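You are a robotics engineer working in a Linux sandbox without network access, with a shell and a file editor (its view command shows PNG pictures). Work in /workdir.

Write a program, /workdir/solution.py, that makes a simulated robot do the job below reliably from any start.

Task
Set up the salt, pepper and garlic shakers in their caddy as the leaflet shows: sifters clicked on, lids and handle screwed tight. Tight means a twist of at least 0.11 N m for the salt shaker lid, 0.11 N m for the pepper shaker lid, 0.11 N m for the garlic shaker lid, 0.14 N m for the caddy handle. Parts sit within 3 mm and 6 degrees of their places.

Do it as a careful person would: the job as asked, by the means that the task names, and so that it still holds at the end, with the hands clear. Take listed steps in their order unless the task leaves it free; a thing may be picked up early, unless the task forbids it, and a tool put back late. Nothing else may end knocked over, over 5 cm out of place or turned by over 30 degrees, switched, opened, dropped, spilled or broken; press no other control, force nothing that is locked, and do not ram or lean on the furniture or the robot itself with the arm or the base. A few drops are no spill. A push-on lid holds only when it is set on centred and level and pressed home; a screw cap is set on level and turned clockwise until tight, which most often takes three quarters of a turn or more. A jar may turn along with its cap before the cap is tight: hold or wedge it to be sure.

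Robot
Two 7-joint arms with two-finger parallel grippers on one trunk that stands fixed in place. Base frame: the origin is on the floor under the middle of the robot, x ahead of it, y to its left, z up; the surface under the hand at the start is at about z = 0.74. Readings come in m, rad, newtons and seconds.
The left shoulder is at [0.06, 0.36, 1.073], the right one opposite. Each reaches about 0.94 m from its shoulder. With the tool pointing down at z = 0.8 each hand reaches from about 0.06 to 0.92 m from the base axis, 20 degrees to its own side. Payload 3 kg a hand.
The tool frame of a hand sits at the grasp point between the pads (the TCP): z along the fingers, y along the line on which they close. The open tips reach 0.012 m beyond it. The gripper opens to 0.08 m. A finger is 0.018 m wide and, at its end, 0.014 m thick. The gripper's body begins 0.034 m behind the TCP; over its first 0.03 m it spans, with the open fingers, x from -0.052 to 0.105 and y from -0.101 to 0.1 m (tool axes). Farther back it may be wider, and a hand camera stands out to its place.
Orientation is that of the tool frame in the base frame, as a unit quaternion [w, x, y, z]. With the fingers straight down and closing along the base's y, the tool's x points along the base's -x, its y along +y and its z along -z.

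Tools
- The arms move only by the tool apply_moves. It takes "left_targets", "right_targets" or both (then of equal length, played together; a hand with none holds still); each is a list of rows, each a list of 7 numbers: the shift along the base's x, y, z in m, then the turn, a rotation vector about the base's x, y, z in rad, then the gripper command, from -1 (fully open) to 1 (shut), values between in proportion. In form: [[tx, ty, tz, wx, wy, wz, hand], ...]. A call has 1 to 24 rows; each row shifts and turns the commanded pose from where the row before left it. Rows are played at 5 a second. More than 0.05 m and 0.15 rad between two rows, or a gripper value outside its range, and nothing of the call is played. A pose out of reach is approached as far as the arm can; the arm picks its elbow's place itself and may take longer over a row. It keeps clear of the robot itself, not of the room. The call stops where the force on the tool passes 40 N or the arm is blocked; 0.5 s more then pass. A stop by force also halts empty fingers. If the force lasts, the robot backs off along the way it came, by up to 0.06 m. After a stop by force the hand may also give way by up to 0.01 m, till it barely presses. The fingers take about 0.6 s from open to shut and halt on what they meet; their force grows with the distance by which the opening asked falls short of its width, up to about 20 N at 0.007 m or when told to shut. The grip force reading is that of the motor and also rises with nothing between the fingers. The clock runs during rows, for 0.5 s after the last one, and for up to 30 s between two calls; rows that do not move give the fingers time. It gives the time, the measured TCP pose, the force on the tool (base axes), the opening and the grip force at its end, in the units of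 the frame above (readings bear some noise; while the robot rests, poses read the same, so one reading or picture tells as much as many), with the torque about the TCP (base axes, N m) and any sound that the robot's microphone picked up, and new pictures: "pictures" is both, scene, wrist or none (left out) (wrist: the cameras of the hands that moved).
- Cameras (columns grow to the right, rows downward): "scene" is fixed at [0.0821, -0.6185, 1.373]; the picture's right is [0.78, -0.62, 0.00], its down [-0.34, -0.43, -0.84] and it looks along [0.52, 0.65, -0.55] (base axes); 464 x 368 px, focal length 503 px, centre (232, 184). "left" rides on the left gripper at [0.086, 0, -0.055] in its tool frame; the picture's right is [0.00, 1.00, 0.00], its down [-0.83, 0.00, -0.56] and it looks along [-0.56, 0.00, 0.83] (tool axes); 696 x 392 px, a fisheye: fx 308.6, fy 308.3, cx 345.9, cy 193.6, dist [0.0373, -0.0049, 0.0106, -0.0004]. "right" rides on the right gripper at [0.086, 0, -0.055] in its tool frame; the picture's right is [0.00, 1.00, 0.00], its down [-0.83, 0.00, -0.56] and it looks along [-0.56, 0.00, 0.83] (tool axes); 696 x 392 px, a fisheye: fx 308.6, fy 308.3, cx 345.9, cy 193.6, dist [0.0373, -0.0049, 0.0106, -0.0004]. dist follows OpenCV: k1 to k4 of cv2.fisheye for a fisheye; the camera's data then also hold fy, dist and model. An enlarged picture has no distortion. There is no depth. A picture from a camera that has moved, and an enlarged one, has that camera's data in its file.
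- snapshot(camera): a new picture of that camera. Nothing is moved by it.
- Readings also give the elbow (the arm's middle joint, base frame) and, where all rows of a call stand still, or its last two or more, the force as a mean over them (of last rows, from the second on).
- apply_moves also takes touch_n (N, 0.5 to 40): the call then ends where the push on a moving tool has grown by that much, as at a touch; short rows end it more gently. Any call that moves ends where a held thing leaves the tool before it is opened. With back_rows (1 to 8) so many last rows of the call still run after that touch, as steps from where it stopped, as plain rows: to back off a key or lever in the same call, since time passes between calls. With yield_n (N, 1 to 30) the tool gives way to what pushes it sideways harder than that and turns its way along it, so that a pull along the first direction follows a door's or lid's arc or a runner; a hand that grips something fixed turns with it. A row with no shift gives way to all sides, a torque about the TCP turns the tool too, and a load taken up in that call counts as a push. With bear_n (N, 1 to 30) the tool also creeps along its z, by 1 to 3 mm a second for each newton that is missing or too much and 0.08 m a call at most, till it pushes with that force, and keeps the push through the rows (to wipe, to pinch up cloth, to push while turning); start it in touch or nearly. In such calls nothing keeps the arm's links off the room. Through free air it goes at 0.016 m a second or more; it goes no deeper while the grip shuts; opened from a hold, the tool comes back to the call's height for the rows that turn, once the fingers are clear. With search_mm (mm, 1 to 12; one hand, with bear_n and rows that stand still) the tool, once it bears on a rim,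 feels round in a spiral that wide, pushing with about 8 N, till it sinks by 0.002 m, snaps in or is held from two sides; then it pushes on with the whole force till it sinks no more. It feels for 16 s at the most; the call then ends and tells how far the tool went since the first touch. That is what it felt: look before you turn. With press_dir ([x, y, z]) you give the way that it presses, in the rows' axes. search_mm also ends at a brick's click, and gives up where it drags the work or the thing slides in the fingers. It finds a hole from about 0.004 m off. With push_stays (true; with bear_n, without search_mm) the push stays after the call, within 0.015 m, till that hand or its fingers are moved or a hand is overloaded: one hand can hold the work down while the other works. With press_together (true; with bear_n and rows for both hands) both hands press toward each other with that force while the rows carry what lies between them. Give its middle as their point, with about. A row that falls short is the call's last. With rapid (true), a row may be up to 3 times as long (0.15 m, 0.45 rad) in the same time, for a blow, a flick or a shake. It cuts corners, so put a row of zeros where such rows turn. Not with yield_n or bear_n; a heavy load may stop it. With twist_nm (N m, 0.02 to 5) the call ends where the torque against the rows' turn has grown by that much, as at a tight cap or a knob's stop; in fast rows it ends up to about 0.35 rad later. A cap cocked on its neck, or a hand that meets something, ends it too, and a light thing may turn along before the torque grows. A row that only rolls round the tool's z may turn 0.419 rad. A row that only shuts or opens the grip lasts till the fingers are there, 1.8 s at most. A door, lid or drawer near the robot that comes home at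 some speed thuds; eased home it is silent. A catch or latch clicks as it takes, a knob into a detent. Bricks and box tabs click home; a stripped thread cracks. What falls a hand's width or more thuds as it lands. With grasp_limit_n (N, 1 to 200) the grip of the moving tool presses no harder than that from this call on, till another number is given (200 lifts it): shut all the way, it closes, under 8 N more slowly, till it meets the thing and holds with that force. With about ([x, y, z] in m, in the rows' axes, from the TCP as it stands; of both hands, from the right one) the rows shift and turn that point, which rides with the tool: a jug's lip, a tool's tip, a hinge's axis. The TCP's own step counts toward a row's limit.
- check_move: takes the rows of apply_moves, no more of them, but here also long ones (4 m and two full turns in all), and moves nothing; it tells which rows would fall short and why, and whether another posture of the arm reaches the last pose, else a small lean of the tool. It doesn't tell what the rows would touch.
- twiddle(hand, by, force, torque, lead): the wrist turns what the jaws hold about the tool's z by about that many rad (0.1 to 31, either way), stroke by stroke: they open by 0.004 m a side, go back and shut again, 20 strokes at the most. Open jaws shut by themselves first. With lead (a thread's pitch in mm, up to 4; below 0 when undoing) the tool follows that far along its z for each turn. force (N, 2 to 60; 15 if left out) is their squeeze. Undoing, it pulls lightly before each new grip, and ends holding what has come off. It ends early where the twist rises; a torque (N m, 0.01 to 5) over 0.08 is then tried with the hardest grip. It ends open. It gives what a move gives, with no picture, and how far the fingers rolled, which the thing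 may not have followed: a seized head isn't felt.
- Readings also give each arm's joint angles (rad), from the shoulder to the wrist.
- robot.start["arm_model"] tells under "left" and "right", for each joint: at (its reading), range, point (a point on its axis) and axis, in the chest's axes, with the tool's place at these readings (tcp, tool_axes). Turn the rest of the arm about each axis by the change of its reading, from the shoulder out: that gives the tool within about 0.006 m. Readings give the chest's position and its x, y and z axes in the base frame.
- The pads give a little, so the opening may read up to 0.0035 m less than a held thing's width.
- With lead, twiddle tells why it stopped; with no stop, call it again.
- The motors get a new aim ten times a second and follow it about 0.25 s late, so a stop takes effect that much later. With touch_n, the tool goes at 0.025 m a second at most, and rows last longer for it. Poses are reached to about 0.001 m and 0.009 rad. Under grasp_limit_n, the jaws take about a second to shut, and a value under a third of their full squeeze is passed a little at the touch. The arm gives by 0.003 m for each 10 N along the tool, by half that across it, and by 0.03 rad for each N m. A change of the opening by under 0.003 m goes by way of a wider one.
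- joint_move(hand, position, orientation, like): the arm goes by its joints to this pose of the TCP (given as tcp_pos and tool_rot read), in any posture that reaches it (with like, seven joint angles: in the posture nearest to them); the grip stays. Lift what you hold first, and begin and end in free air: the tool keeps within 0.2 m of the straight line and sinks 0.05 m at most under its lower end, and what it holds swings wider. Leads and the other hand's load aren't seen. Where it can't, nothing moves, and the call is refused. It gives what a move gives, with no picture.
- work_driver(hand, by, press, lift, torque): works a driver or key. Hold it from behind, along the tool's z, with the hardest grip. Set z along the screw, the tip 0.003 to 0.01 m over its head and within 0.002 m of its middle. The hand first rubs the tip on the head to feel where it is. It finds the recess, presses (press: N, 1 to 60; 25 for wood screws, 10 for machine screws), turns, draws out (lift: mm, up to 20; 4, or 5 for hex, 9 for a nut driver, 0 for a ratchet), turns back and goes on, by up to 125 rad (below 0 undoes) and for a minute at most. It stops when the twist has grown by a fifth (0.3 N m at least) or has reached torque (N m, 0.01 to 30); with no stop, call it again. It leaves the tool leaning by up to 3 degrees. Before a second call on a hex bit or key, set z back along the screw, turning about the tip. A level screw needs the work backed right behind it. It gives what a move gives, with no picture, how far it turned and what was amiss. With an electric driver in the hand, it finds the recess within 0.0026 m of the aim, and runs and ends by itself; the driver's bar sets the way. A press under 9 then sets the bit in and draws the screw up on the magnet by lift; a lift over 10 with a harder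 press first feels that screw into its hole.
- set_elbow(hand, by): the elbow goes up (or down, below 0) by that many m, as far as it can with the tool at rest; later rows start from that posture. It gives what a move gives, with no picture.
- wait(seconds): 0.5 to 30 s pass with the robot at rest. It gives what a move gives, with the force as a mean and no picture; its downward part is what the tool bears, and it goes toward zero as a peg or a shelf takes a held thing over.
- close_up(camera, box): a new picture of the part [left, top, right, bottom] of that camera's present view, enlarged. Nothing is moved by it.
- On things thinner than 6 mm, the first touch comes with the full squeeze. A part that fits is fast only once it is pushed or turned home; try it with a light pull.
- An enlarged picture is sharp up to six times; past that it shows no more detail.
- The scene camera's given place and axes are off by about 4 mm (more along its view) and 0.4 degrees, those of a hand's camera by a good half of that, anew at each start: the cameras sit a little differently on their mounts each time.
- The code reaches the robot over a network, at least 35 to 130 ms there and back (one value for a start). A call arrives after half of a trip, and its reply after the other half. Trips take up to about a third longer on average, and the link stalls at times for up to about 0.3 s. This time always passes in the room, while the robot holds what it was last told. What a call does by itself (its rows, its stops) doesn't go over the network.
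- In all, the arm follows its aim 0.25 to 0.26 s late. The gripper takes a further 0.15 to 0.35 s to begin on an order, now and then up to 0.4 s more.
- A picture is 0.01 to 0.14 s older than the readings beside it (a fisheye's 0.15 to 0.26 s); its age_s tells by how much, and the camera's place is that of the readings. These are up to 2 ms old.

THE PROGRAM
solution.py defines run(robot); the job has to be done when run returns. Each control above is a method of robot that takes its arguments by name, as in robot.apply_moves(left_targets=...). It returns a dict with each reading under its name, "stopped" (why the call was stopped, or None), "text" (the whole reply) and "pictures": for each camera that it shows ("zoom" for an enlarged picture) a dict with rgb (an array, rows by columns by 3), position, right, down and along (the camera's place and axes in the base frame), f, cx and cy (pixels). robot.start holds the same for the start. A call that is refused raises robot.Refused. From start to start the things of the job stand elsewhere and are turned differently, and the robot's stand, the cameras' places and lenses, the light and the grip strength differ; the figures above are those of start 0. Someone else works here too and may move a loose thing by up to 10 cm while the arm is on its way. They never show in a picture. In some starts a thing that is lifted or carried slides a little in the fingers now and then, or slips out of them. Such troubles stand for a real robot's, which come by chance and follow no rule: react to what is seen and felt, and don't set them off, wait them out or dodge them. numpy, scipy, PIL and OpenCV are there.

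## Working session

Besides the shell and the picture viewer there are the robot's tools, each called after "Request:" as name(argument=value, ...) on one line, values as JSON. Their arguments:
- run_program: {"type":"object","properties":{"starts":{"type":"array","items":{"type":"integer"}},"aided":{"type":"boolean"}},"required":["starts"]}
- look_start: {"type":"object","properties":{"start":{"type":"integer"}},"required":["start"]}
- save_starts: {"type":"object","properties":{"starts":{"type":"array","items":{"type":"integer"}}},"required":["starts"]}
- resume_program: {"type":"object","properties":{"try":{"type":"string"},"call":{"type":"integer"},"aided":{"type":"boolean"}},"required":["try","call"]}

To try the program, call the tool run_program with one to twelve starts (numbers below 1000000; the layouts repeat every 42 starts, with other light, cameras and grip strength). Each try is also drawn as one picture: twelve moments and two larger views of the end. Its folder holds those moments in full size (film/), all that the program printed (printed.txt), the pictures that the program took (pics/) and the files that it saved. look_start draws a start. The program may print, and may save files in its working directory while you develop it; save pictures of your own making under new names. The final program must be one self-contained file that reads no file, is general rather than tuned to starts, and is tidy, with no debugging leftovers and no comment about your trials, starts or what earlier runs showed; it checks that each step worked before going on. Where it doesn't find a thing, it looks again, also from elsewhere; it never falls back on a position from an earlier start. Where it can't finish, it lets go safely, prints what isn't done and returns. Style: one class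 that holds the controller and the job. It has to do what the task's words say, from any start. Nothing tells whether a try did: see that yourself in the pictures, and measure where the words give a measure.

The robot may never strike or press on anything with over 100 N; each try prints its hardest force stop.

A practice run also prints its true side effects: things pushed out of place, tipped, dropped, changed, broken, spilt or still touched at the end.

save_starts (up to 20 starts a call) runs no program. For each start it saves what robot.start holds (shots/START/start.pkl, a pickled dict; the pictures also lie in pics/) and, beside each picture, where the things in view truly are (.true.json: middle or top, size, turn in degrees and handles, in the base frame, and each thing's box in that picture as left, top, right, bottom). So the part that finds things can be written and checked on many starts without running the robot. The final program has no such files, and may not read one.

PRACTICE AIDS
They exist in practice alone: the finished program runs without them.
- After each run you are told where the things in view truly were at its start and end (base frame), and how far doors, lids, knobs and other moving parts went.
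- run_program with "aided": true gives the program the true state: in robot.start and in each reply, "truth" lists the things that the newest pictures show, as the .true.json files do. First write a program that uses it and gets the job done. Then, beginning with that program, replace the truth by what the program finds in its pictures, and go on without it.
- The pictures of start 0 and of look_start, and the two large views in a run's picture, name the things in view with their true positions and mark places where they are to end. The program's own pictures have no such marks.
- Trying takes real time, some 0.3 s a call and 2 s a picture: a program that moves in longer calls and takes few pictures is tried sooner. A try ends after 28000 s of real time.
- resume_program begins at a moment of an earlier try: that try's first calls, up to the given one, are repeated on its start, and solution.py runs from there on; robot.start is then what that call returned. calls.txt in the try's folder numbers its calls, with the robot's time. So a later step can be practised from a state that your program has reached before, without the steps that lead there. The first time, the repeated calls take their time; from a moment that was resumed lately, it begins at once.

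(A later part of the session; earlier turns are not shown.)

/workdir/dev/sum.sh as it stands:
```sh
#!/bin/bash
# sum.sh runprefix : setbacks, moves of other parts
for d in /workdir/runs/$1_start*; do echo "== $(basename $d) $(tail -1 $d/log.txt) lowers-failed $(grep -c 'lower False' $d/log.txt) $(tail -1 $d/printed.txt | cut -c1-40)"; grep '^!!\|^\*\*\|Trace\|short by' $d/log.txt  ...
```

Request:
run_program(starts=[168,169,170,171,172,173,174,175,176,177,178,179], aided=false)

```text
start 168: the program ran to its end; ended at 823 s after 330 calls; force stops 0; side effects: none; picture: runs/032_start168/film.png
truly, at the start (base frame, m): iron caddy middle [0.63, -0.025, 0.762], turned -90.0 degrees; salt shaker middle [0.767, 0.056, 0.786], turned -171.0 degrees; pepper shaker middle [0.678, 0.327, 0.763], turned 14.0 degrees; garlic shaker middle [0.453, 0.15, 0.763], turned 89.0 degrees; salt sifter middle [0.53, -0.235, 0.752], turned -18.0 degrees; salt shaker lid middle [0.766, -0.243, 0.762], turned 113.0 degrees; pepper sifter middle [0.51, -0.074, 0.745], turned -143.0 degrees; pepper shaker lid middle [0.695, -0.256, 0.762], turned -105.0 degrees; garlic sifter middle [0.439, -0.158, 0.745], turned 157.0 degrees; garlic shaker lid middle [0.754, -0.02, 0.753], turned 46.0 degrees; caddy handle middle [0.569, -0.336, 0.81], turned 178.0 degrees; shaker jar board middle [0.67, 0.19, 0.759], turned -90.0 degrees; shaker lid board middle [0.67, -0.247, 0.759], turned -90.0 degrees; teal towel middle [0.734, 0.402, 0.765], its own corners [[0.858, 0.378, 0.744], [0.762, 0.412, 0.741], [0.608, 0.452, 0.741], [0.758, 0.478, 0.741]], 19% lying open
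truly, at the end (base frame, m): iron caddy middle [0.63, -0.025, 0.762], turned -90.0 degrees; salt shaker middle [0.621, 0.047, 0.797], turned -180.0 degrees; pepper shaker middle [0.621, -0.025, 0.797], turned -180.0 degrees; garlic shaker middle [0.621, -0.097, 0.797], turned -180.0 degrees; salt sifter middle [0.621, 0.047, 0.84], turned 117.0 degrees; salt shaker lid middle [0.621, 0.047, 0.836], turned 30.0 degrees; pepper sifter middle [0.621, -0.025, 0.84], turned -42.0 degrees; pepper shaker lid middle [0.621, -0.025, 0.836], turned 176.0 degrees; garlic sifter middle [0.621, -0.097, 0.84], turned 146.0 degrees; garlic shaker lid middle [0.621, -0.097, 0.836], turned 165.0 degrees; caddy handle middle [0.681, -0.025, 0.832], turned -112.0 degrees
The shakers are in the caddy, the sifters are on, and the lids and the handle are tight.

start 169: the program ran to its end; ended at 798 s after 317 calls; force stops 0; side effects: none; picture: runs/032_start169/film.png
truly, at the start (base frame, m): iron caddy middle [0.633, 0.038, 0.762], turned -91.0 degrees; salt shaker middle [0.66, 0.392, 0.763], turned -167.0 degrees; pepper shaker middle [0.757, 0.203, 0.795], turned 157.0 degrees; garlic shaker middle [0.509, 0.05, 0.786], turned -83.0 degrees; salt sifter middle [0.755, -0.068, 0.745], turned 9.0 degrees; salt shaker lid middle [0.752, -0.238, 0.762], turned 84.0 degrees; pepper sifter middle [0.747, 0.093, 0.745], turned 75.0 degrees; pepper shaker lid middle [0.568, -0.245, 0.762], turned 145.0 degrees; garlic sifter middle [0.522, -0.06, 0.745], turned 105.0 degrees; garlic shaker lid middle [0.833, -0.238, 0.753], turned 149.0 degrees; caddy handle middle [0.622, -0.372, 0.754], turned 177.0 degrees; shaker lid board middle [0.67, -0.197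, 0.759], turned -90.0 degrees; shaker jar board middle [0.671, 0.245, 0.759], turned -95.0 degrees; teal towel middle [0.734, 0.453, 0.765], its own corners [[0.858, 0.428, 0.744], [0.761, 0.462, 0.741], [0.608, 0.502, 0.741], [0.758, 0.528, 0.741]], 19% lying open; orange t-shirt middle [0.776, -0.433, 0.772], its own corners (two of the hem, then the upper outer ends) [[0.769, -0.354, 0.741], [0.778, -0.426, 0.741], [0.676, -0.481, 0.741], [0.851, -0.378, 0.741]], the middle of its top edge [0.752, -0.517, 0.745], 20% lying open
truly, at the end (base frame, m): iron caddy middle [0.633, 0.038, 0.762], turned -91.0 degrees; salt shaker middle [0.625, 0.111, 0.797], turned -1.0 degrees; pepper shaker middle [0.624, 0.039, 0.797], turned 179.0 degrees; garlic shaker middle [0.623, -0.033, 0.797], turned 179.0 degrees; salt sifter middle [0.625, 0.111, 0.84], turned 0.0 degrees; salt shaker lid middle [0.625, 0.111, 0.836], turned -20.0 degrees; pepper sifter middle [0.624, 0.039, 0.84], turned 122.0 degrees; pepper shaker lid middle [0.624, 0.039, 0.836], turned -29.0 degrees; garlic sifter middle [0.623, -0.033, 0.84], turned 10.0 degrees; garlic shaker lid middle [0.623, -0.033, 0.836], turned -127.0 degrees; caddy handle middle [0.684, 0.037, 0.832], turned 68.0 degrees
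The shakers are in the caddy, the sifters are on, and the lids and the handle are tight.

start 170: the program ran to its end; ended at 761 s after 282 calls; force stops 0; side effects: none; picture: runs/032_start170/film.png
truly, at the start (base frame, m): iron caddy middle [0.635, 0.001, 0.762], turned -89.0 degrees; salt shaker middle [0.72, 0.333, 0.765], turned -76.0 degrees; pepper shaker middle [0.505, -0.015, 0.786], turned 91.0 degrees; garlic shaker middle [0.613, 0.279, 0.791], turned 141.0 degrees; salt sifter middle [0.661, -0.204, 0.754], turned 34.0 degrees; salt shaker lid middle [0.705, -0.324, 0.762], turned -111.0 degrees; pepper sifter middle [0.758, -0.026, 0.745], turned 141.0 degrees; pepper shaker lid middle [0.765, -0.098, 0.753], turned -59.0 degrees; garlic sifter middle [0.545, -0.35, 0.754], turned 151.0 degrees; garlic shaker lid middle [0.795, 0.05, 0.753], turned 116.0 degrees; caddy handle middle [0.493, -0.098, 0.801], turned -149.0 degrees; shaker jar board middle [0.67, 0.19, 0.759], turned -90.0 degrees; shaker lid board middle [0.639, -0.262, 0.759], turned -84.0 degrees; teal towel middle [0.733, 0.405, 0.761], its own corners [[0.859, 0.378, 0.742], [0.766, 0.415, 0.741], [0.606, 0.453, 0.741], [0.764, 0.486, 0.742]], 20% lying open; seasoning leaflet middle [0.94, -0.025, 0.873], turned -90.0 degrees; orange t-shirt middle [0.776, -0.483, 0.772], its own corners (two of the hem, then the upper outer ends) [[0.769, -0.404, 0.741], [0.778, -0.476, 0.741], [0.676, -0.531, 0.741], [0.851, -0.428, 0.741]], the middle of its top edge [0.752, -0.567, 0.745], 20% lying open
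truly, at the end (base frame, m): iron caddy middle [0.635, 0.001, 0.762], turned -89.0 degrees; salt shaker middle [0.624, 0.072, 0.797], turned 2.0 degrees; pepper shaker middle [0.624, 0.001, 0.797], turned 91.0 degrees; garlic shaker middle [0.627, -0.071, 0.797], turned 91.0 degrees; salt shaker lid middle [0.624, 0.072, 0.836], turned 142.0 degrees; pepper shaker lid middle [0.624, 0.001, 0.836], turned -172.0 degrees; garlic shaker lid middle [0.627, -0.071, 0.836], turned -164.0 degrees; caddy handle middle [0.686, 0.002, 0.832], turned -143.0 degrees; shaker lid board middle [0.639, -0.264, 0.759], turned -84.0 degrees
The shakers are in the caddy, the sifters are on, and the lids and the handle are tight.

start 171: the program ran to its end; ended at 657 s after 242 calls; force stops 0; side effects: none; picture: runs/032_start171/film.png
truly, at the start (base frame, m): iron caddy middle [0.636, 0.05, 0.762], turned -91.0 degrees; salt shaker middle [0.474, 0.136, 0.786], turned 129.0 degrees; pepper shaker middle [0.762, 0.287, 0.795], turned 108.0 degrees; garlic shaker middle [0.489, 0.272, 0.786], turned 78.0 degrees; salt sifter middle [0.629, -0.289, 0.754], turned -90.0 degrees; salt shaker lid middle [0.551, -0.27, 0.762], turned 94.0 degrees; pepper sifter middle [0.659, -0.138, 0.754], turned -56.0 degrees; pepper shaker lid middle [0.517, -0.042, 0.753], turned -18.0 degrees; garlic sifter middle [0.509, 0.051, 0.745], turned 23.0 degrees; garlic shaker lid middle [0.771, -0.082, 0.759], turned -16.0 degrees; caddy handle middle [0.39, -0.192, 0.801], turned -150.0 degrees; shaker jar board middle [0.684, 0.245, 0.759], turned -92.0 degrees; shaker lid board middle [0.67, -0.197, 0.759], turned -90.0 degrees; teal towel middle [0.734, 0.453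, 0.765], its own corners [[0.858, 0.428, 0.744], [0.761, 0.462, 0.741], [0.608, 0.502, 0.741], [0.758, 0.528, 0.741]], 19% lying open; orange t-shirt middle [0.776, -0.433, 0.772], its own corners (two of the hem, then the upper outer ends) [[0.769, -0.354, 0.741], [0.778, -0.426, 0.741], [0.676, -0.481, 0.741], [0.851, -0.378, 0.741]], the middle of its top edge [0.752, -0.517, 0.745], 20% lying open; seasoning leaflet middle [0.937, 0.022, 0.873], turned -89.0 degrees
truly, at the end (base frame, m): iron caddy middle [0.636, 0.05, 0.762], turned -91.0 degrees; salt shaker middle [0.628, 0.121, 0.797], turned 90.0 degrees; pepper shaker middle [0.628, 0.05, 0.797], turned 89.0 degrees; garlic shaker middle [0.626, -0.022, 0.797], turned 89.0 degrees; salt shaker lid middle [0.628, 0.121, 0.836], turned -80.0 degrees; pepper shaker lid middle [0.628, 0.05, 0.836], turned -124.0 degrees; garlic sifter middle [0.626, -0.022, 0.84], turned 122.0 degrees; garlic shaker lid middle [0.626, -0.022, 0.836], turned 120.0 degrees; caddy handle middle [0.687, 0.049, 0.832], turned -147.0 degrees
The shakers are in the caddy, the sifters are on, and the lids and the handle are tight.

start 172: the program ran to its end; ended at 884 s after 310 calls; force stops 0; side effects: none; picture: runs/032_start172/film.png
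truly, at the start (base frame, m): iron caddy middle [0.63, 0.025, 0.762], turned 6.0 degrees; salt shaker middle [0.696, 0.196, 0.795], turned 108.0 degrees; pepper shaker middle [0.765, 0.095, 0.763], turned -7.0 degrees; garlic shaker middle [0.749, 0.352, 0.786], turned 113.0 degrees; salt sifter middle [0.793, -0.021, 0.745], turned 149.0 degrees; salt shaker lid middle [0.829, 0.012, 0.753], turned 84.0 degrees; pepper sifter middle [0.571, -0.211, 0.75], turned -171.0 degrees; pepper shaker lid middle [0.76, -0.11, 0.762], turned 49.0 degrees; garlic sifter middle [0.657, -0.115, 0.754], turned -35.0 degrees; garlic shaker lid middle [0.649, -0.263, 0.762], turned 100.0 degrees; caddy handle middle [0.566, -0.097, 0.801], turned -9.0 degrees; shaker jar board middle [0.701, 0.235, 0.759], turned -90.0 degrees; shaker lid board middle [0.72, -0.197, 0.759], turned -90.0 degrees; teal towel middle [0.784, 0.453, 0.765], its own corners [[0.908, 0.428, 0.744], [0.811, 0.462, 0.741], [0.658, 0.502, 0.741], [0.808, 0.528, 0.741]], 19% lying open; orange t-shirt middle [0.826, -0.433, 0.772], its own corners (two of the hem, then the upper outer ends) [[0.819, -0.354, 0.741], [0.828, -0.426, 0.741], [0.726, -0.481, 0.741], [0.901, -0.378, 0.741]], the middle of its top edge [0.802, -0.517, 0.745], 20% lying open
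truly, at the end (base frame, m): iron caddy middle [0.63, 0.026, 0.762], turned 6.0 degrees; salt shaker middle [0.559, 0.01, 0.797], turned 6.0 degrees; pepper shaker middle [0.63, 0.016, 0.797], turned 93.0 degrees; garlic shaker middle [0.702, 0.023, 0.797], turned 96.0 degrees; salt shaker lid middle [0.559, 0.01, 0.836], turned -81.0 degrees; pepper shaker lid middle [0.63, 0.016, 0.836], turned 165.0 degrees; garlic shaker lid middle [0.702, 0.023, 0.836], turned -77.0 degrees; caddy handle middle [0.625, 0.076, 0.832], turned -3.0 degrees
The shakers are in the caddy, the sifters are on, and the lids and the handle are tight.

start 173: the program ran to its end; ended at 626 s after 240 calls; force stops 0; side effects: none; picture: runs/032_start173/film.png
truly, at the start (base frame, m): iron caddy middle [0.658, 0.059, 0.762], turned -8.0 degrees; salt shaker middle [0.474, 0.3, 0.786], turned -58.0 degrees; pepper shaker middle [0.659, 0.396, 0.786], turned -86.0 degrees; garlic shaker middle [0.58, 0.198, 0.786], turned -176.0 degrees; salt sifter middle [0.718, 0.184, 0.745], turned 154.0 degrees; salt shaker lid middle [0.45, -0.14, 0.753], turned 116.0 degrees; pepper sifter middle [0.446, 0.208, 0.745], turned -166.0 degrees; pepper shaker lid middle [0.736, -0.14, 0.762], turned 24.0 degrees; garlic sifter middle [0.58, -0.214, 0.754], turned 147.0 degrees; garlic shaker lid middle [0.42, -0.045, 0.753], turned 91.0 degrees; caddy handle middle [0.646, -0.075, 0.81], turned 27.0 degrees; shaker jar board middle [0.67, 0.29, 0.759], turned -90.0 degrees; shaker lid board middle [0.67, -0.147, 0.759], turned -90.0 degrees; teal towel middle [0.734, 0.503, 0.765], its own corners [[0.858, 0.478, 0.744], [0.761, 0.512, 0.741], [0.608, 0.552, 0.741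], [0.758, 0.578, 0.741]], 19% lying open; orange t-shirt middle [0.776, -0.383, 0.772], its own corners (two of the hem, then the upper outer ends) [[0.769, -0.304, 0.741], [0.778, -0.376, 0.741], [0.676, -0.431, 0.741], [0.851, -0.328, 0.741]], the middle of its top edge [0.752, -0.467, 0.745], 20% lying open; seasoning leaflet middle [0.94, 0.099, 0.873], turned -89.0 degrees
truly, at the end (base frame, m): iron caddy middle [0.658, 0.059, 0.762], turned -8.0 degrees; salt shaker middle [0.586, 0.06, 0.797], turned -8.0 degrees; pepper shaker middle [0.657, 0.05, 0.797], turned -8.0 degrees; garlic shaker middle [0.728, 0.041, 0.797], turned 171.0 degrees; salt sifter middle [0.586, 0.06, 0.84], turned -129.0 degrees; salt shaker lid middle [0.586, 0.06, 0.836], turned 26.0 degrees; pepper sifter middle [0.657, 0.05, 0.84], turned -178.0 degrees; pepper shaker lid middle [0.657, 0.05, 0.836], turned -134.0 degrees; garlic shaker lid middle [0.728, 0.041, 0.836], turned -93.0 degrees; caddy handle middle [0.665, 0.11, 0.832], turned 30.0 degrees
The shakers are in the caddy, the sifters are on, and the lids and the handle are tight.

start 174: the program ran to its end; ended at 672 s after 247 calls; force stops 0; side effects: none; picture: runs/032_start174/film.png
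truly, at the start (base frame, m): iron caddy middle [0.64, -0.011, 0.762], turned 88.0 degrees; salt shaker middle [0.535, 0.187, 0.795], turned -42.0 degrees; pepper shaker middle [0.738, 0.23, 0.795], turned 78.0 degrees; garlic shaker middle [0.502, 0.032, 0.786], turned 27.0 degrees; salt sifter middle [0.588, -0.386, 0.745], turned 64.0 degrees; salt shaker lid middle [0.618, -0.28, 0.762], turned 149.0 degrees; pepper sifter middle [0.769, -0.262, 0.754], turned 165.0 degrees; pepper shaker lid middle [0.415, -0.277, 0.753], turned 3.0 degrees; garlic sifter middle [0.756, 0.065, 0.745], turned -113.0 degrees; garlic shaker lid middle [0.463, -0.212, 0.753], turned -7.0 degrees; caddy handle middle [0.718, -0.163, 0.81], turned -177.0 degrees; shaker jar board middle [0.652, 0.189, 0.759], turned -91.0 degrees; shaker lid board middle [0.67, -0.247, 0.759], turned -90.0 degrees; teal towel middle [0.734, 0.403, 0.765], its own corners [[0.858, 0.378, 0.744], [0.761, 0.412, 0.741], [0.608, 0.452, 0.741], [0.758, 0.478, 0.741]], 19% lying open; orange t-shirt middle [0.776, -0.483, 0.772], its own corners (two of the hem, then the upper outer ends) [[0.769, -0.404, 0.741], [0.778, -0.476, 0.741], [0.676, -0.531, 0.741], [0.851, -0.428, 0.741]], the middle of its top edge [0.752, -0.567, 0.745], 20% lying open
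truly, at the end (base frame, m): iron caddy middle [0.64, -0.01, 0.762], turned 88.0 degrees; salt shaker middle [0.648, -0.082, 0.797], turned -92.0 degrees; pepper shaker middle [0.649, -0.011, 0.797], turned 88.0 degrees; garlic shaker middle [0.651, 0.061, 0.797], turned -2.0 degrees; salt sifter middle [0.648, -0.082, 0.84], turned 72.0 degrees; salt shaker lid middle [0.648, -0.082, 0.836], turned 71.0 degrees; pepper sifter middle [0.649, -0.011, 0.84], turned -114.0 degrees; pepper shaker lid middle [0.649, -0.011, 0.836], turned -170.0 degrees; garlic sifter middle [0.651, 0.061, 0.84], turned -30.0 degrees; garlic shaker lid middle [0.651, 0.061, 0.836], turned 171.0 degrees; caddy handle middle [0.589, -0.009, 0.832], turned -176.0 degrees
The shakers are in the caddy, the sifters are on, and the lids and the handle are tight.

start 175: the program ran to its end; ended at 621 s after 243 calls; force stops 0; side effects: none; picture: runs/032_start175/film.png
truly, at the start (base frame, m): iron caddy middle [0.63, 0.025, 0.762], turned -90.0 degrees; salt shaker middle [0.525, 0.298, 0.795], turned -89.0 degrees; pepper shaker middle [0.587, 0.184, 0.795], turned -119.0 degrees; garlic shaker middle [0.691, 0.346, 0.79], turned -17.0 degrees; salt sifter middle [0.748, 0.122, 0.745], turned -179.0 degrees; salt shaker lid middle [0.768, -0.215, 0.762], turned -43.0 degrees; pepper sifter middle [0.688, -0.212, 0.754], turned -174.0 degrees; pepper shaker lid middle [0.751, -0.061, 0.753], turned 84.0 degrees; garlic sifter middle [0.596, -0.134, 0.754], turned 46.0 degrees; garlic shaker lid middle [0.779, 0.056, 0.753], turned 20.0 degrees; caddy handle middle [0.487, -0.131, 0.801], turned -49.0 degrees; shaker jar board middle [0.659, 0.244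, 0.759], turned -86.0 degrees; shaker lid board middle [0.67, -0.197, 0.759], turned -90.0 degrees
truly, at the end (base frame, m): iron caddy middle [0.63, 0.025, 0.762], turned -90.0 degrees; salt shaker middle [0.621, 0.097, 0.797], turned -90.0 degrees; pepper shaker middle [0.621, 0.025, 0.797], turned -90.0 degrees; garlic shaker middle [0.621, -0.047, 0.797], turned 0.0 degrees; salt shaker lid middle [0.621, 0.097, 0.836], turned -146.0 degrees; pepper shaker lid middle [0.621, 0.025, 0.836], turned -109.0 degrees; garlic shaker lid middle [0.621, -0.047, 0.836], turned 117.0 degrees; caddy handle middle [0.681, 0.025, 0.832], turned -49.0 degrees
The shakers are in the caddy, the sifters are on, and the lids and the handle are tight.

start 176: the program ran to its end; ended at 682 s after 252 calls; force stops 0; side effects: none; picture: runs/032_start176/film.png
truly, at the start (base frame, m): iron caddy middle [0.68, 0.075, 0.762], turned -90.0 degrees; salt shaker middle [0.817, 0.174, 0.786], turned 131.0 degrees; pepper shaker middle [0.664, 0.265, 0.795], turned -19.0 degrees; garlic shaker middle [0.548, 0.162, 0.786], turned -92.0 degrees; salt sifter middle [0.725, -0.238, 0.754], turned 147.0 degrees; salt shaker lid middle [0.654, -0.197, 0.762], turned -147.0 degrees; pepper sifter middle [0.568, 0.029, 0.745], turned 119.0 degrees; pepper shaker lid middle [0.524, -0.138, 0.753], turned -76.0 degrees; garlic sifter middle [0.819, 0.044, 0.745], turned 116.0 degrees; garlic shaker lid middle [0.726, -0.104, 0.762], turned -75.0 degrees; caddy handle middle [0.806, -0.058, 0.81], turned 20.0 degrees; shaker lid board middle [0.72, -0.147, 0.759], turned -90.0 degrees; orange t-shirt middle [0.826, -0.383, 0.772], its own corners (two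 of the hem, then the upper outer ends) [[0.819, -0.304, 0.741], [0.828, -0.376, 0.741], [0.726, -0.431, 0.741], [0.901, -0.328, 0.741]], the middle of its top edge [0.802, -0.467, 0.745], 20% lying open; shaker jar board middle [0.72, 0.29, 0.759], turned -90.0 degrees
truly, at the end (base frame, m): iron caddy middle [0.68, 0.075, 0.762], turned -90.0 degrees; salt shaker middle [0.67, 0.147, 0.797], turned -180.0 degrees; pepper shaker middle [0.67, 0.074, 0.797], turned -1.0 degrees; garlic shaker middle [0.67, 0.003, 0.797], turned -180.0 degrees; salt shaker lid middle [0.67, 0.147, 0.836], turned -25.0 degrees; pepper shaker lid middle [0.67, 0.074, 0.836], turned 88.0 degrees; garlic shaker lid middle [0.67, 0.003, 0.836], turned -145.0 degrees; caddy handle middle [0.731, 0.075, 0.832], turned 20.0 degrees
The shakers are in the caddy, the sifters are on, and the lids and the handle are tight.

start 177: the program ran to its end; ended at 671 s after 254 calls; force stops 0; side effects: none; picture: runs/032_start177/film.png
truly, at the start (base frame, m): iron caddy middle [0.634, -0.067, 0.762], turned -94.0 degrees; salt shaker middle [0.569, 0.235, 0.79], turned 65.0 degrees; pepper shaker middle [0.789, 0.238, 0.786], turned -44.0 degrees; garlic shaker middle [0.611, 0.131, 0.795], turned 65.0 degrees; salt sifter middle [0.904, -0.333, 0.745], turned -93.0 degrees; salt shaker lid middle [0.788, -0.148, 0.753], turned -129.0 degrees; pepper sifter middle [0.498, -0.117, 0.745], turned -20.0 degrees; pepper shaker lid middle [0.501, -0.05, 0.753], turned 129.0 degrees; garlic sifter middle [0.736, -0.319, 0.754], turned 149.0 degrees; garlic shaker lid middle [0.686, -0.38, 0.762], turned -178.0 degrees; caddy handle middle [0.52, -0.252,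 0.801], turned 12.0 degrees; shaker jar board middle [0.67, 0.14, 0.759], turned -90.0 degrees; teal towel middle [0.734, 0.353, 0.765], its own corners [[0.858, 0.328, 0.744], [0.761, 0.362, 0.741], [0.608, 0.402, 0.741], [0.758, 0.428, 0.741]], 19% lying open; shaker lid board middle [0.67, -0.297, 0.759], turned -90.0 degrees; seasoning leaflet middle [0.94, -0.075, 0.873], turned -90.0 degrees; orange t-shirt middle [0.776, -0.533, 0.772], its own corners (two of the hem, then the upper outer ends) [[0.769, -0.454, 0.741], [0.779, -0.526, 0.741], [0.676, -0.581, 0.741], [0.851, -0.478, 0.741]], the middle of its top edge [0.752, -0.617, 0.745], 20% lying open
truly, at the end (base frame, m): iron caddy middle [0.634, -0.067, 0.762], turned -94.0 degrees; salt shaker middle [0.63, 0.005, 0.797], turned -4.0 degrees; pepper shaker middle [0.625, -0.066, 0.797], turned -94.0 degrees; garlic shaker middle [0.62, -0.138, 0.797], turned 87.0 degrees; salt sifter middle [0.63, 0.005, 0.84], turned -86.0 degrees; salt shaker lid middle [0.63, 0.005, 0.836], turned 143.0 degrees; pepper sifter middle [0.625, -0.066, 0.84], turned 8.0 degrees; pepper shaker lid middle [0.625, -0.066, 0.836], turned 75.0 degrees; garlic sifter middle [0.62, -0.138, 0.84], turned 153.0 degrees; garlic shaker lid middle [0.62, -0.138, 0.836], turned 116.0 degrees; caddy handle middle [0.685, -0.071, 0.832], turned 8.0 degrees
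The shakers are in the caddy, the sifters are on, and the lids and the handle are tight.

start 178: the program ran to its end; ended at 724 s after 286 calls; force stops 0; side effects: none; picture: runs/032_start178/film.png
truly, at the start (base frame, m): iron caddy middle [0.582, 0.072, 0.762], turned 179.0 degrees; salt shaker middle [0.634, 0.197, 0.795], turned 45.0 degrees; pepper shaker middle [0.776, 0.074, 0.786], turned 93.0 degrees; garlic shaker middle [0.518, 0.208, 0.792], turned -142.0 degrees; salt sifter middle [0.648, -0.212, 0.754], turned 101.0 degrees; salt shaker lid middle [0.765, -0.043, 0.753], turned 161.0 degrees; pepper sifter middle [0.762, -0.303, 0.752], turned -91.0 degrees; pepper shaker lid middle [0.468, -0.127, 0.753], turned 149.0 degrees; garlic sifter middle [0.515, -0.236, 0.745], turned 109.0 degrees; garlic shaker lid middle [0.649, -0.069, 0.753], turned -24.0 degrees; caddy handle middle [0.642, -0.372, 0.754], turned -179.0 degrees; shaker jar board middle [0.67, 0.24, 0.759], turned -90.0 degrees; orange t-shirt middle [0.776, -0.433, 0.772], its own corners (two of the hem, then the upper outer ends) [[0.769, -0.354, 0.741], [0.778, -0.426, 0.741], [0.676, -0.481, 0.741], [0.851, -0.378, 0.741]], the middle of its top edge [0.752, -0.517, 0.745], 20% lying open; shaker lid board middle [0.67, -0.197, 0.759], turned -90.0 degrees; seasoning leaflet middle [0.94, 0.025, 0.873], turned -90.0 degrees
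truly, at the end (base frame, m): iron caddy middle [0.582, 0.072, 0.762], turned 179.0 degrees; salt shaker middle [0.654, 0.08, 0.797], turned 87.0 degrees; pepper shaker middle [0.582, 0.081, 0.797], turned 87.0 degrees; garlic shaker middle [0.51, 0.082, 0.797], turned -92.0 degrees; salt sifter middle [0.654, 0.08, 0.84], turned 103.0 degrees; salt shaker lid middle [0.654, 0.08, 0.836], turned -11.0 degrees; pepper sifter middle [0.582, 0.081, 0.84], turned -2.0 degrees; pepper shaker lid middle [0.582, 0.081, 0.836], turned -48.0 degrees; garlic sifter middle [0.51, 0.082, 0.84], turned 118.0 degrees; garlic shaker lid middle [0.51, 0.082, 0.836], turned 93.0 degrees; caddy handle middle [0.581, 0.021, 0.832], turned 28.0 degrees
The shakers are in the caddy, the sifters are on, and the lids and the handle are tight.

start 179: the program ran to its end; ended at 878 s after 317 calls; force stops 0; side effects: none; picture: runs/032_start179/film.png
truly, at the start (base frame, m): iron caddy middle [0.582, 0.092, 0.762], turned -156.0 degrees; salt shaker middle [0.827, 0.102, 0.786], turned 141.0 degrees; pepper shaker middle [0.813, 0.242, 0.795], turned 76.0 degrees; garlic shaker middle [0.69, 0.335, 0.795], turned 42.0 degrees; salt sifter middle [0.628, -0.2, 0.754], turned -170.0 degrees; salt shaker lid middle [0.808, -0.019, 0.753], turned 115.0 degrees; pepper sifter middle [0.581, -0.089, 0.753], turned -18.0 degrees; pepper shaker lid middle [0.925, -0.184, 0.753], turned -56.0 degrees; garlic sifter middle [0.564, -0.222, 0.745], turned 17.0 degrees; garlic shaker lid middle [0.646, -0.108, 0.762], turned -92.0 degrees; caddy handle middle [0.716, -0.054, 0.81], turned -127.0 degrees; shaker jar board middle [0.716, 0.289, 0.759], turned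 -94.0 degrees; shaker lid board middle [0.72, -0.147, 0.759], turned -90.0 degrees; orange t-shirt middle [0.826, -0.383, 0.772], its own corners (two of the hem, then the upper outer ends) [[0.819, -0.304, 0.741], [0.828, -0.376, 0.741], [0.726, -0.431, 0.741], [0.901, -0.328, 0.741]], the middle of its top edge [0.802, -0.467, 0.745], 20% lying open
truly, at the end (base frame, m): iron caddy middle [0.582, 0.092, 0.762], turned -157.0 degrees; salt shaker middle [0.644, 0.128, 0.797], turned 112.0 degrees; pepper shaker middle [0.577, 0.1, 0.797], turned -66.0 degrees; garlic shaker middle [0.512, 0.071, 0.797], turned 24.0 degrees; salt shaker lid middle [0.644, 0.128, 0.836], turned -61.0 degrees; pepper sifter middle [0.577, 0.1, 0.84], turned -161.0 degrees; pepper shaker lid middle [0.577, 0.1, 0.836], turned -125.0 degrees; garlic sifter middle [0.512, 0.071, 0.84], turned 23.0 degrees; garlic shaker lid middle [0.512, 0.071, 0.836], turned 93.0 degrees; caddy handle middle [0.602, 0.045, 0.832], turned -119.0 degrees
The shakers are in the caddy, the sifters are on, and the lids and the handle are tight.
```

```bash
cd /workdir && dev/sum.sh 032 200 10
```

```text
== 032_start168 end 823.3 cpu 145 wall 1773 elbow 0.39 0.37 lowers-failed 0 The shakers are in the caddy, the sifter
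!! #188 [363] grasp: the fingers did not close on the garlic sifter best 0.00
== 032_start169 end 798.4 cpu 124 wall 1652 elbow 0.37 0.39 lowers-failed 0 The shakers are in the caddy, the sifter
== 032_start170 end 761.4 cpu 183 wall 1718 elbow 0.49 0.38 lowers-failed 0 The shakers are in the caddy, the sifter
== 032_start171 end 657.4 cpu 115 wall 1465 elbow 0.36 0.37 lowers-failed 0 The shakers are in the caddy, the sifter
== 032_start172 end 884.4 cpu 263 wall 1848 elbow 0.44 0.36 lowers-failed 0 The shakers are in the caddy, the sifter
   #60 [163] apply_m left p[0.4185, -0.0787, 0.8958] F[0.8, 0.1, -0.7] M[0.01, 0.01, 0.04] w0.0454  left hand out of reach, approached as far as the arm can: row 4 (row 4: joint 6 at its end (1 is at 
!! #60 [163] go: the left hand did not arrive: None best 0.00
!! #101 [268] note: the salt shaker slipped out of the fingers best 0.00
== 032_start173 end 625.8 cpu 100 wall 1369 elbow 0.39 0.37 lowers-failed 0 The shakers are in the caddy, the sifter
== 032_start174 end 672.2 cpu 93 wall 1388 elbow 0.44 0.37 lowers-failed 0 The shakers are in the caddy, the sifter
== 032_start175 end 620.7 cpu 91 wall 1392 elbow 0.38 0.37 lowers-failed 0 The shakers are in the caddy, the sifter
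== 032_start176 end 682.0 cpu 141 wall 1451 elbow 0.36 0.37 lowers-failed 0 The shakers are in the caddy, the sifter
== 032_start177 end 670.9 cpu 122 wall 1454 elbow 0.37 0.38 lowers-failed 0 The shakers are in the caddy, the sifter
!! #161 [342] inspect: the pepper shaker lid is not where it was best 0.44
== 032_start178 end 723.6 cpu 125 wall 1628 elbow 0.38 0.39 lowers-failed 0 The shakers are in the caddy, the sifter
== 032_start179 end 878.2 cpu 237 wall 1932 elbow 0.38 0.38 lowers-failed 0 The shakers are in the caddy, the sifter
!! #191 [464] reach_for: the fingers met something beside the pepper shaker lid best 0.00
!! #208 [502] reach_for: the fingers met something beside the pepper shaker lid best 0.00
```

View /workdir/runs/032_start179/film.png

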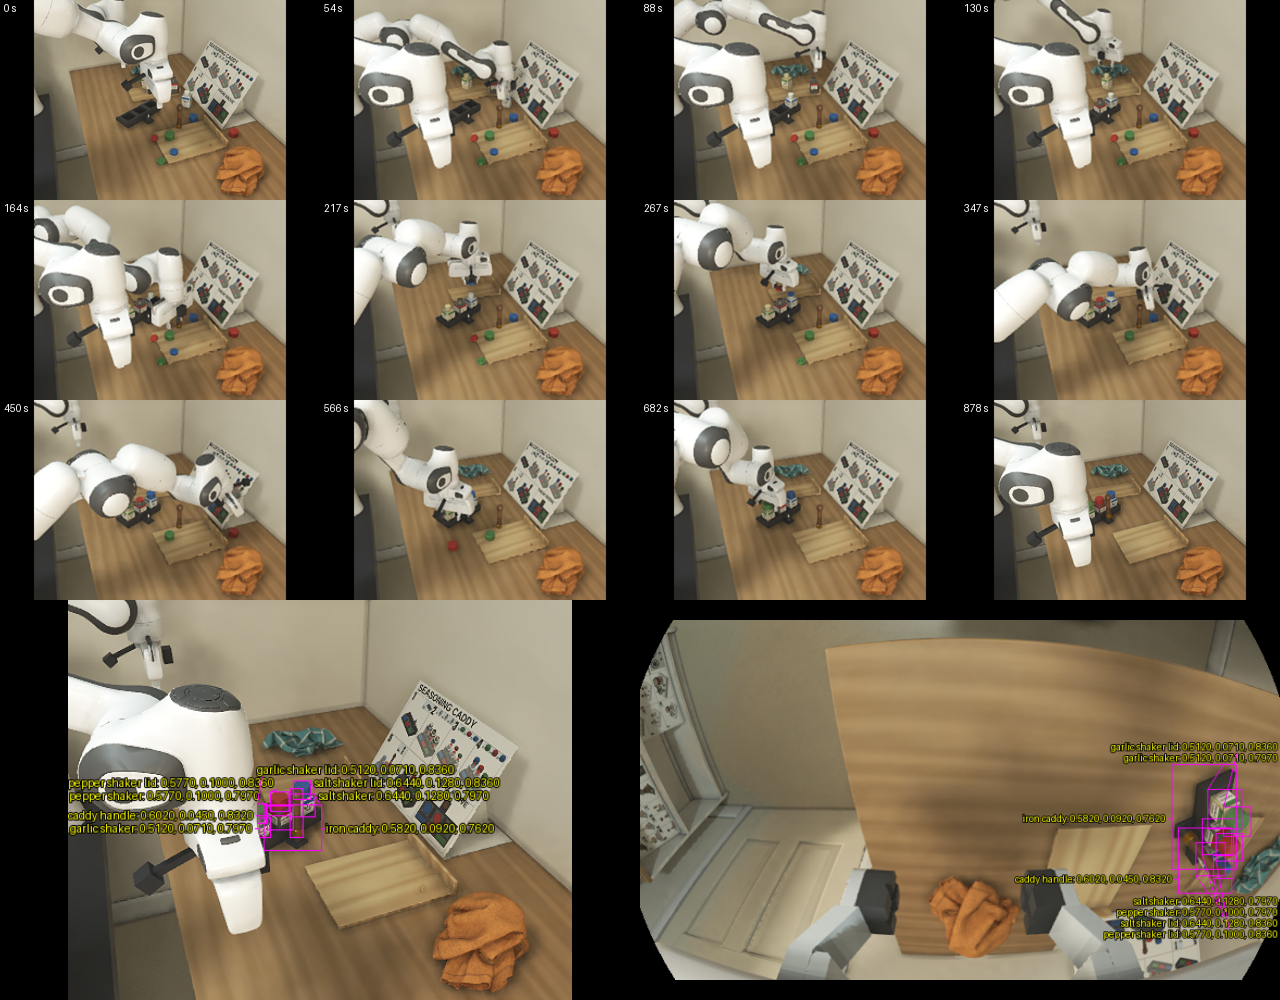

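```bash
cd /workdir && grep -n -B14 -A8 '^!! #188' runs/032_start168/log.txt | cut -c1-200; echo; grep -B16 -A14 '^!! #60' runs/032_start172/log.txt | cut -c1-260; echo; awk '/advance ======== pepper shaker lid/,/^!! #208/' runs/032_start179/log.txt | cut -c1-200 | head -40
```

```text
164-  #178 set_grip 0.08  
165-  #180 refit True pepper shaker at(621.2 -24.9 796.7) t0.2 s0.74 
166-  #180 refit True pepper sifter at(621.3 -25.4 840.1) t1.0 s0.79 
167-  #180 check_seated at(621.3 -25.4 840.1) t1.0 misfit(0.4 0.4) True s0.79 
168-#180 [343] advance ======== garlic sifter
169-  #180 plan garlic sifter c3.5 right seat_goals h14.5 lam-0 lean0 tw0.55 st0.360  4.7s
170-#180 [343] approach garlic sifter
171-  #183 inspect at(439.0 -157.3 745.5) t0.0 s0.79 
172-  #183 plan garlic sifter c3.5 right seat_goals h14.5 lam-0 lean0 tw0.54 st0.359  3.7s
173-  #185 inspect at(439.1 -157.5 745.5) t0.0 s0.88 
174-   #186 [361] apply_m right p[0.4393, -0.1573, 0.7628] F[0.1, 0.4, -0.9] M[0.01, 0.0, -0.03] w0.0475 
175-   #187 [362] apply_m right p[0.4388, -0.1571, 0.7542] F[0.3, 0.1, 0.3] M[0.04, 0.02, -0.01] w0.0475 
176-  #187 reach_for off(-0.3 0.4 -0.3)  
177-  #188 set_grip 0.0  
178:!! #188 [363] grasp: the fingers did not close on the garlic sifter best 0.00
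179-  #189 set_grip 0.0119  
180-#191 [368] advance ======== garlic sifter
181-  #191 plan garlic sifter c3.7 right seat_goals h14.5 lam-0 lean0 tw0.02 st0.359  4.4s
182-#191 [368] approach garlic sifter
183-   #193 [380] joint_m right p[0.5997, -0.2195, 1.0499] F[0.9, 0.0, 0.3] M[-0.01, 0.0, 0.0] w0.0439 
184-  #195 find garlic sifter  at(386.1 -120.9 741.3) t2.5 s0.77 
185-  #196 inspect at(386.7 -122.6 745.5) t0.0 s0.79 
186-  #196 plan garlic sifter c3.8 right seat_goals h14.5 lam-0 lean0 tw-0.19 st0.335  4.3s

#47 [118] advance ======== pepper shaker
  #47 plan pepper shaker c6.7 left standing_goals h65.0 lam45 lean45 tw-0.36 st0.456  2.4s
  #47 plan salt sifter c11.6 right standing_goals h17.6 lam-7 lean7 tw2.08 st0.706  4.7s
  #47 plan salt sifter c12.2 right standing_goals h17.6 lam-7 lean7 tw2.08 st0.706  5.2s
  #47 plan salt shaker lid c8.0 left standing_goals h29.0 lam-23 lean25 tw-1.57 st0.708  4.7s
  #47 plan salt shaker lid c10.4 left standing_goals h28.4 lam-15 lean17 tw-2.03 st0.715  4.6s
#47 [118] approach pepper shaker
  #50 inspect at(419.6 20.5 763.0) t90.0 s0.79 
  #50 plan pepper shaker c6.3 left standing_goals h65.0 lam45 lean45 tw-0.36 st0.455  3.2s
  #52 inspect at(418.9 19.5 763.5) t87.6 s0.86 
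   #53 [150] apply_m left p[0.4009, 0.0016, 0.7707] F[0.1, 0.4, 1.0] M[0.01, 0.0, 0.0] w0.0588 
   #54 [151] apply_m left p[0.4055, 0.0061, 0.7645] F[0.1, 0.4, -0.9] M[-0.03, 0.03, 0.01] w0.0588 
  #54 reach_for off(0.0 0.1 0.2)  
  #55 set_grip 0.0454  
  #59 measure_held True at(421.1 -80.9 940.8) t1.6 tcp-in-part(0.1 -2.6 66.1) axis[-0.727  -0.0017 -0.6867] s0.75 
   #60 [163] apply_m left p[0.4185, -0.0787, 0.8958] F[0.8, 0.1, -0.7] M[0.01, 0.01, 0.04] w0.0454  left hand out of reach, approached as far as the arm can: row 4 (row 4: joint 6 at its end (1 is at the shoulder); short by 0.016 m and 0.0 rad)
!! #60 [163] go: the left hand did not arrive: None best 0.00
   #63 [170] set_elb left p[0.4205, -0.0777, 0.9605] F[-0.8, 0.2, -0.4] M[-0.01, 0.0, 0.0] w0.0454  left hand out of reach, approached as far as the arm can: row 1
  #65 measure_held True at(420.6 -80.3 940.3) t0.4 tcp-in-part(0.1 -2.7 66.2) axis[-0.7274 -0.0011 -0.6862] s0.75 
   #67 [174] apply_m left p[0.4197, -0.0764, 0.8112] F[0.1, 0.4, -1.0] M[-0.02, -0.03, 0.02] w0.0454 
   #68 [175] apply_m left p[0.42, -0.0778, 0.8072] F[0.6, -0.1, 0.3] M[-0.03, 0.01, -0.02] w0.0454 stopped in row 2 (left hand): touch
  #68 lower True off(0.1 -0.5 1.0)  
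  #69 set_grip 0.0792  
#70 [178] advance ======== pepper shaker
  #70 plan pepper shaker c1.2 left seat_goals h65.0 lam-0 lean0 tw0.10 st0.485  
  #70 plan salt sifter c11.8 right standing_goals h17.6 lam-7 lean7 tw2.08 st0.706  5.7s
  #70 plan salt sifter c12.2 right standing_goals h17.6 lam-7 lean7 tw2.08 st0.706  5.4s
  #70 plan salt shaker lid c8.1 left standing_goals h29.0 lam-23 lean25 tw-1.57 st0.708  4.9s
  #70 plan salt shaker lid c10.6 right standing_goals h29.0 lam-23 lean25 tw2.48 st0.702  6.2s
#70 [178] approach pepper shaker
   #72 [206] joint_m left p[0.6002, 0.2199, 1.0498] F[0.5, 0.2, -0.3] M[-0.01, -0.02, -0.02] w0.0551 

#174 [425] advance ======== pepper shaker lid
  #174 plan pepper shaker lid c23.6 right standing_goals h32.9 lam-38 lean39 tw2.57 st0.715  2.2s
  #174 in_the_way -> None  
#174 [425] approach pepper shaker lid
   #176 [434] joint_m left p[0.3595, 0.4206, 1.0505] F[0.9, -1.1, -0.4] M[0.0, -0.04, 0.02] w0.0648 
   #177 [437] joint_m right p[0.6006, -0.2199, 1.0499] F[0.4, 1.0, 0.6] M[-0.03, 0.01, 0.03] w0.0799 
  #181 inspect at(926.3 -181.9 753.6) t6.7 s0.82 
  #181 plan pepper shaker lid c22.4 right standing_goals h32.8 lam-30 lean33 tw2.02 st0.714  2.9s
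  #184 inspect at(926.3 -181.7 753.6) t8.7 s0.82 
  #184 inspect at(926.1 -182.9 753.5) t0.0 s0.88 
  #184 plan pepper shaker lid c23.6 right standing_goals h29.4 lam-38 lean37 tw2.52 st0.715  2.1s
  #187 inspect at(926.3 -182.4 753.8) t6.2 s0.82 
  #187 inspect at(926.1 -183.1 753.5) t0.0 s0.90 
  #187 plan pepper shaker lid c23.3 right standing_goals h29.4 lam-38 lean38 tw2.52 st0.715  2.1s
  #189 inspect at(926.0 -183.2 753.5) t0.0 s0.88 
   #190 [463] apply_m right p[0.9186, -0.1833, 0.7761] F[-0.6, -0.3, -0.1] M[0.0, 0.0, 0.0] w0.0479 
   #191 [464] apply_m right p[0.9214, -0.1838, 0.775] F[-0.5, -0.4, 2.4] M[-0.05, 0.2, 0.09] w0.0479 stopped in row 1 (right hand): touch
!! #191 [464] reach_for: the fingers met something beside the pepper shaker lid best 0.00
#193 [468] advance ======== pepper shaker lid
  #193 plan pepper shaker lid c26.6 right standing_goals h29.4 lam-38 lean37 tw2.52 st0.715  2.4s
  #193 in_the_way -> None  
#193 [468] approach pepper shaker lid
  #196 inspect at(926.2 -181.7 753.6) t6.4 s0.82 
  #196 plan pepper shaker lid c22.0 right standing_goals h32.8 lam30 lean33 tw-0.99 st0.714  2.2s
  #200 inspect at(925.1 -183.0 753.5) t0.0 s0.82 
  #200 inspect at(925.5 -182.9 753.4) t2.8 s0.83 
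  #200 plan pepper shaker lid c26.8 right standing_goals h32.7 lam-45 lean42 tw2.68 st0.711  2.1s
  #204 inspect at(925.9 -183.0 753.5) t2.0 s0.82 
  #204 inspect at(925.7 -182.8 753.1) t1.6 s0.85 
  #204 plan pepper shaker lid c27.1 right standing_goals h29.4 lam-38 lean36 tw2.53 st0.717  2.1s
  #206 inspect at(925.8 -182.7 753.5) t0.0 s0.85 
   #207 [501] apply_m right p[0.921, -0.1818, 0.7757] F[-0.2, -0.4, 0.7] M[-0.02, 0.04, 0.0] w0.048 
   #208 [502] apply_m right p[0.9229, -0.182, 0.7743] F[-0.2, 1.2, 1.4] M[-0.06, 0.1, 0.01] w0.048 stopped in row 1 (right hand): touch
!! #208 [502] reach_for: the fingers met something beside the pepper shaker lid best 0.00
#210 [506] advance ======== pepper shaker lid
  #210 plan pepper shaker lid c34.5 right standing_goals h28.7 lam-53 lean52 tw-2.71 st0.714  2.4s
  #210 in_the_way -> None  
#210 [506] approach pepper shaker lid
  #215 inspect at(925.4 -182.4 755.8) t2.0 s0.81 
  #215 plan pepper shaker lid c20.3 right standing_goals h32.8 lam30 lean31 tw-0.99 st0.715  2.3s
```

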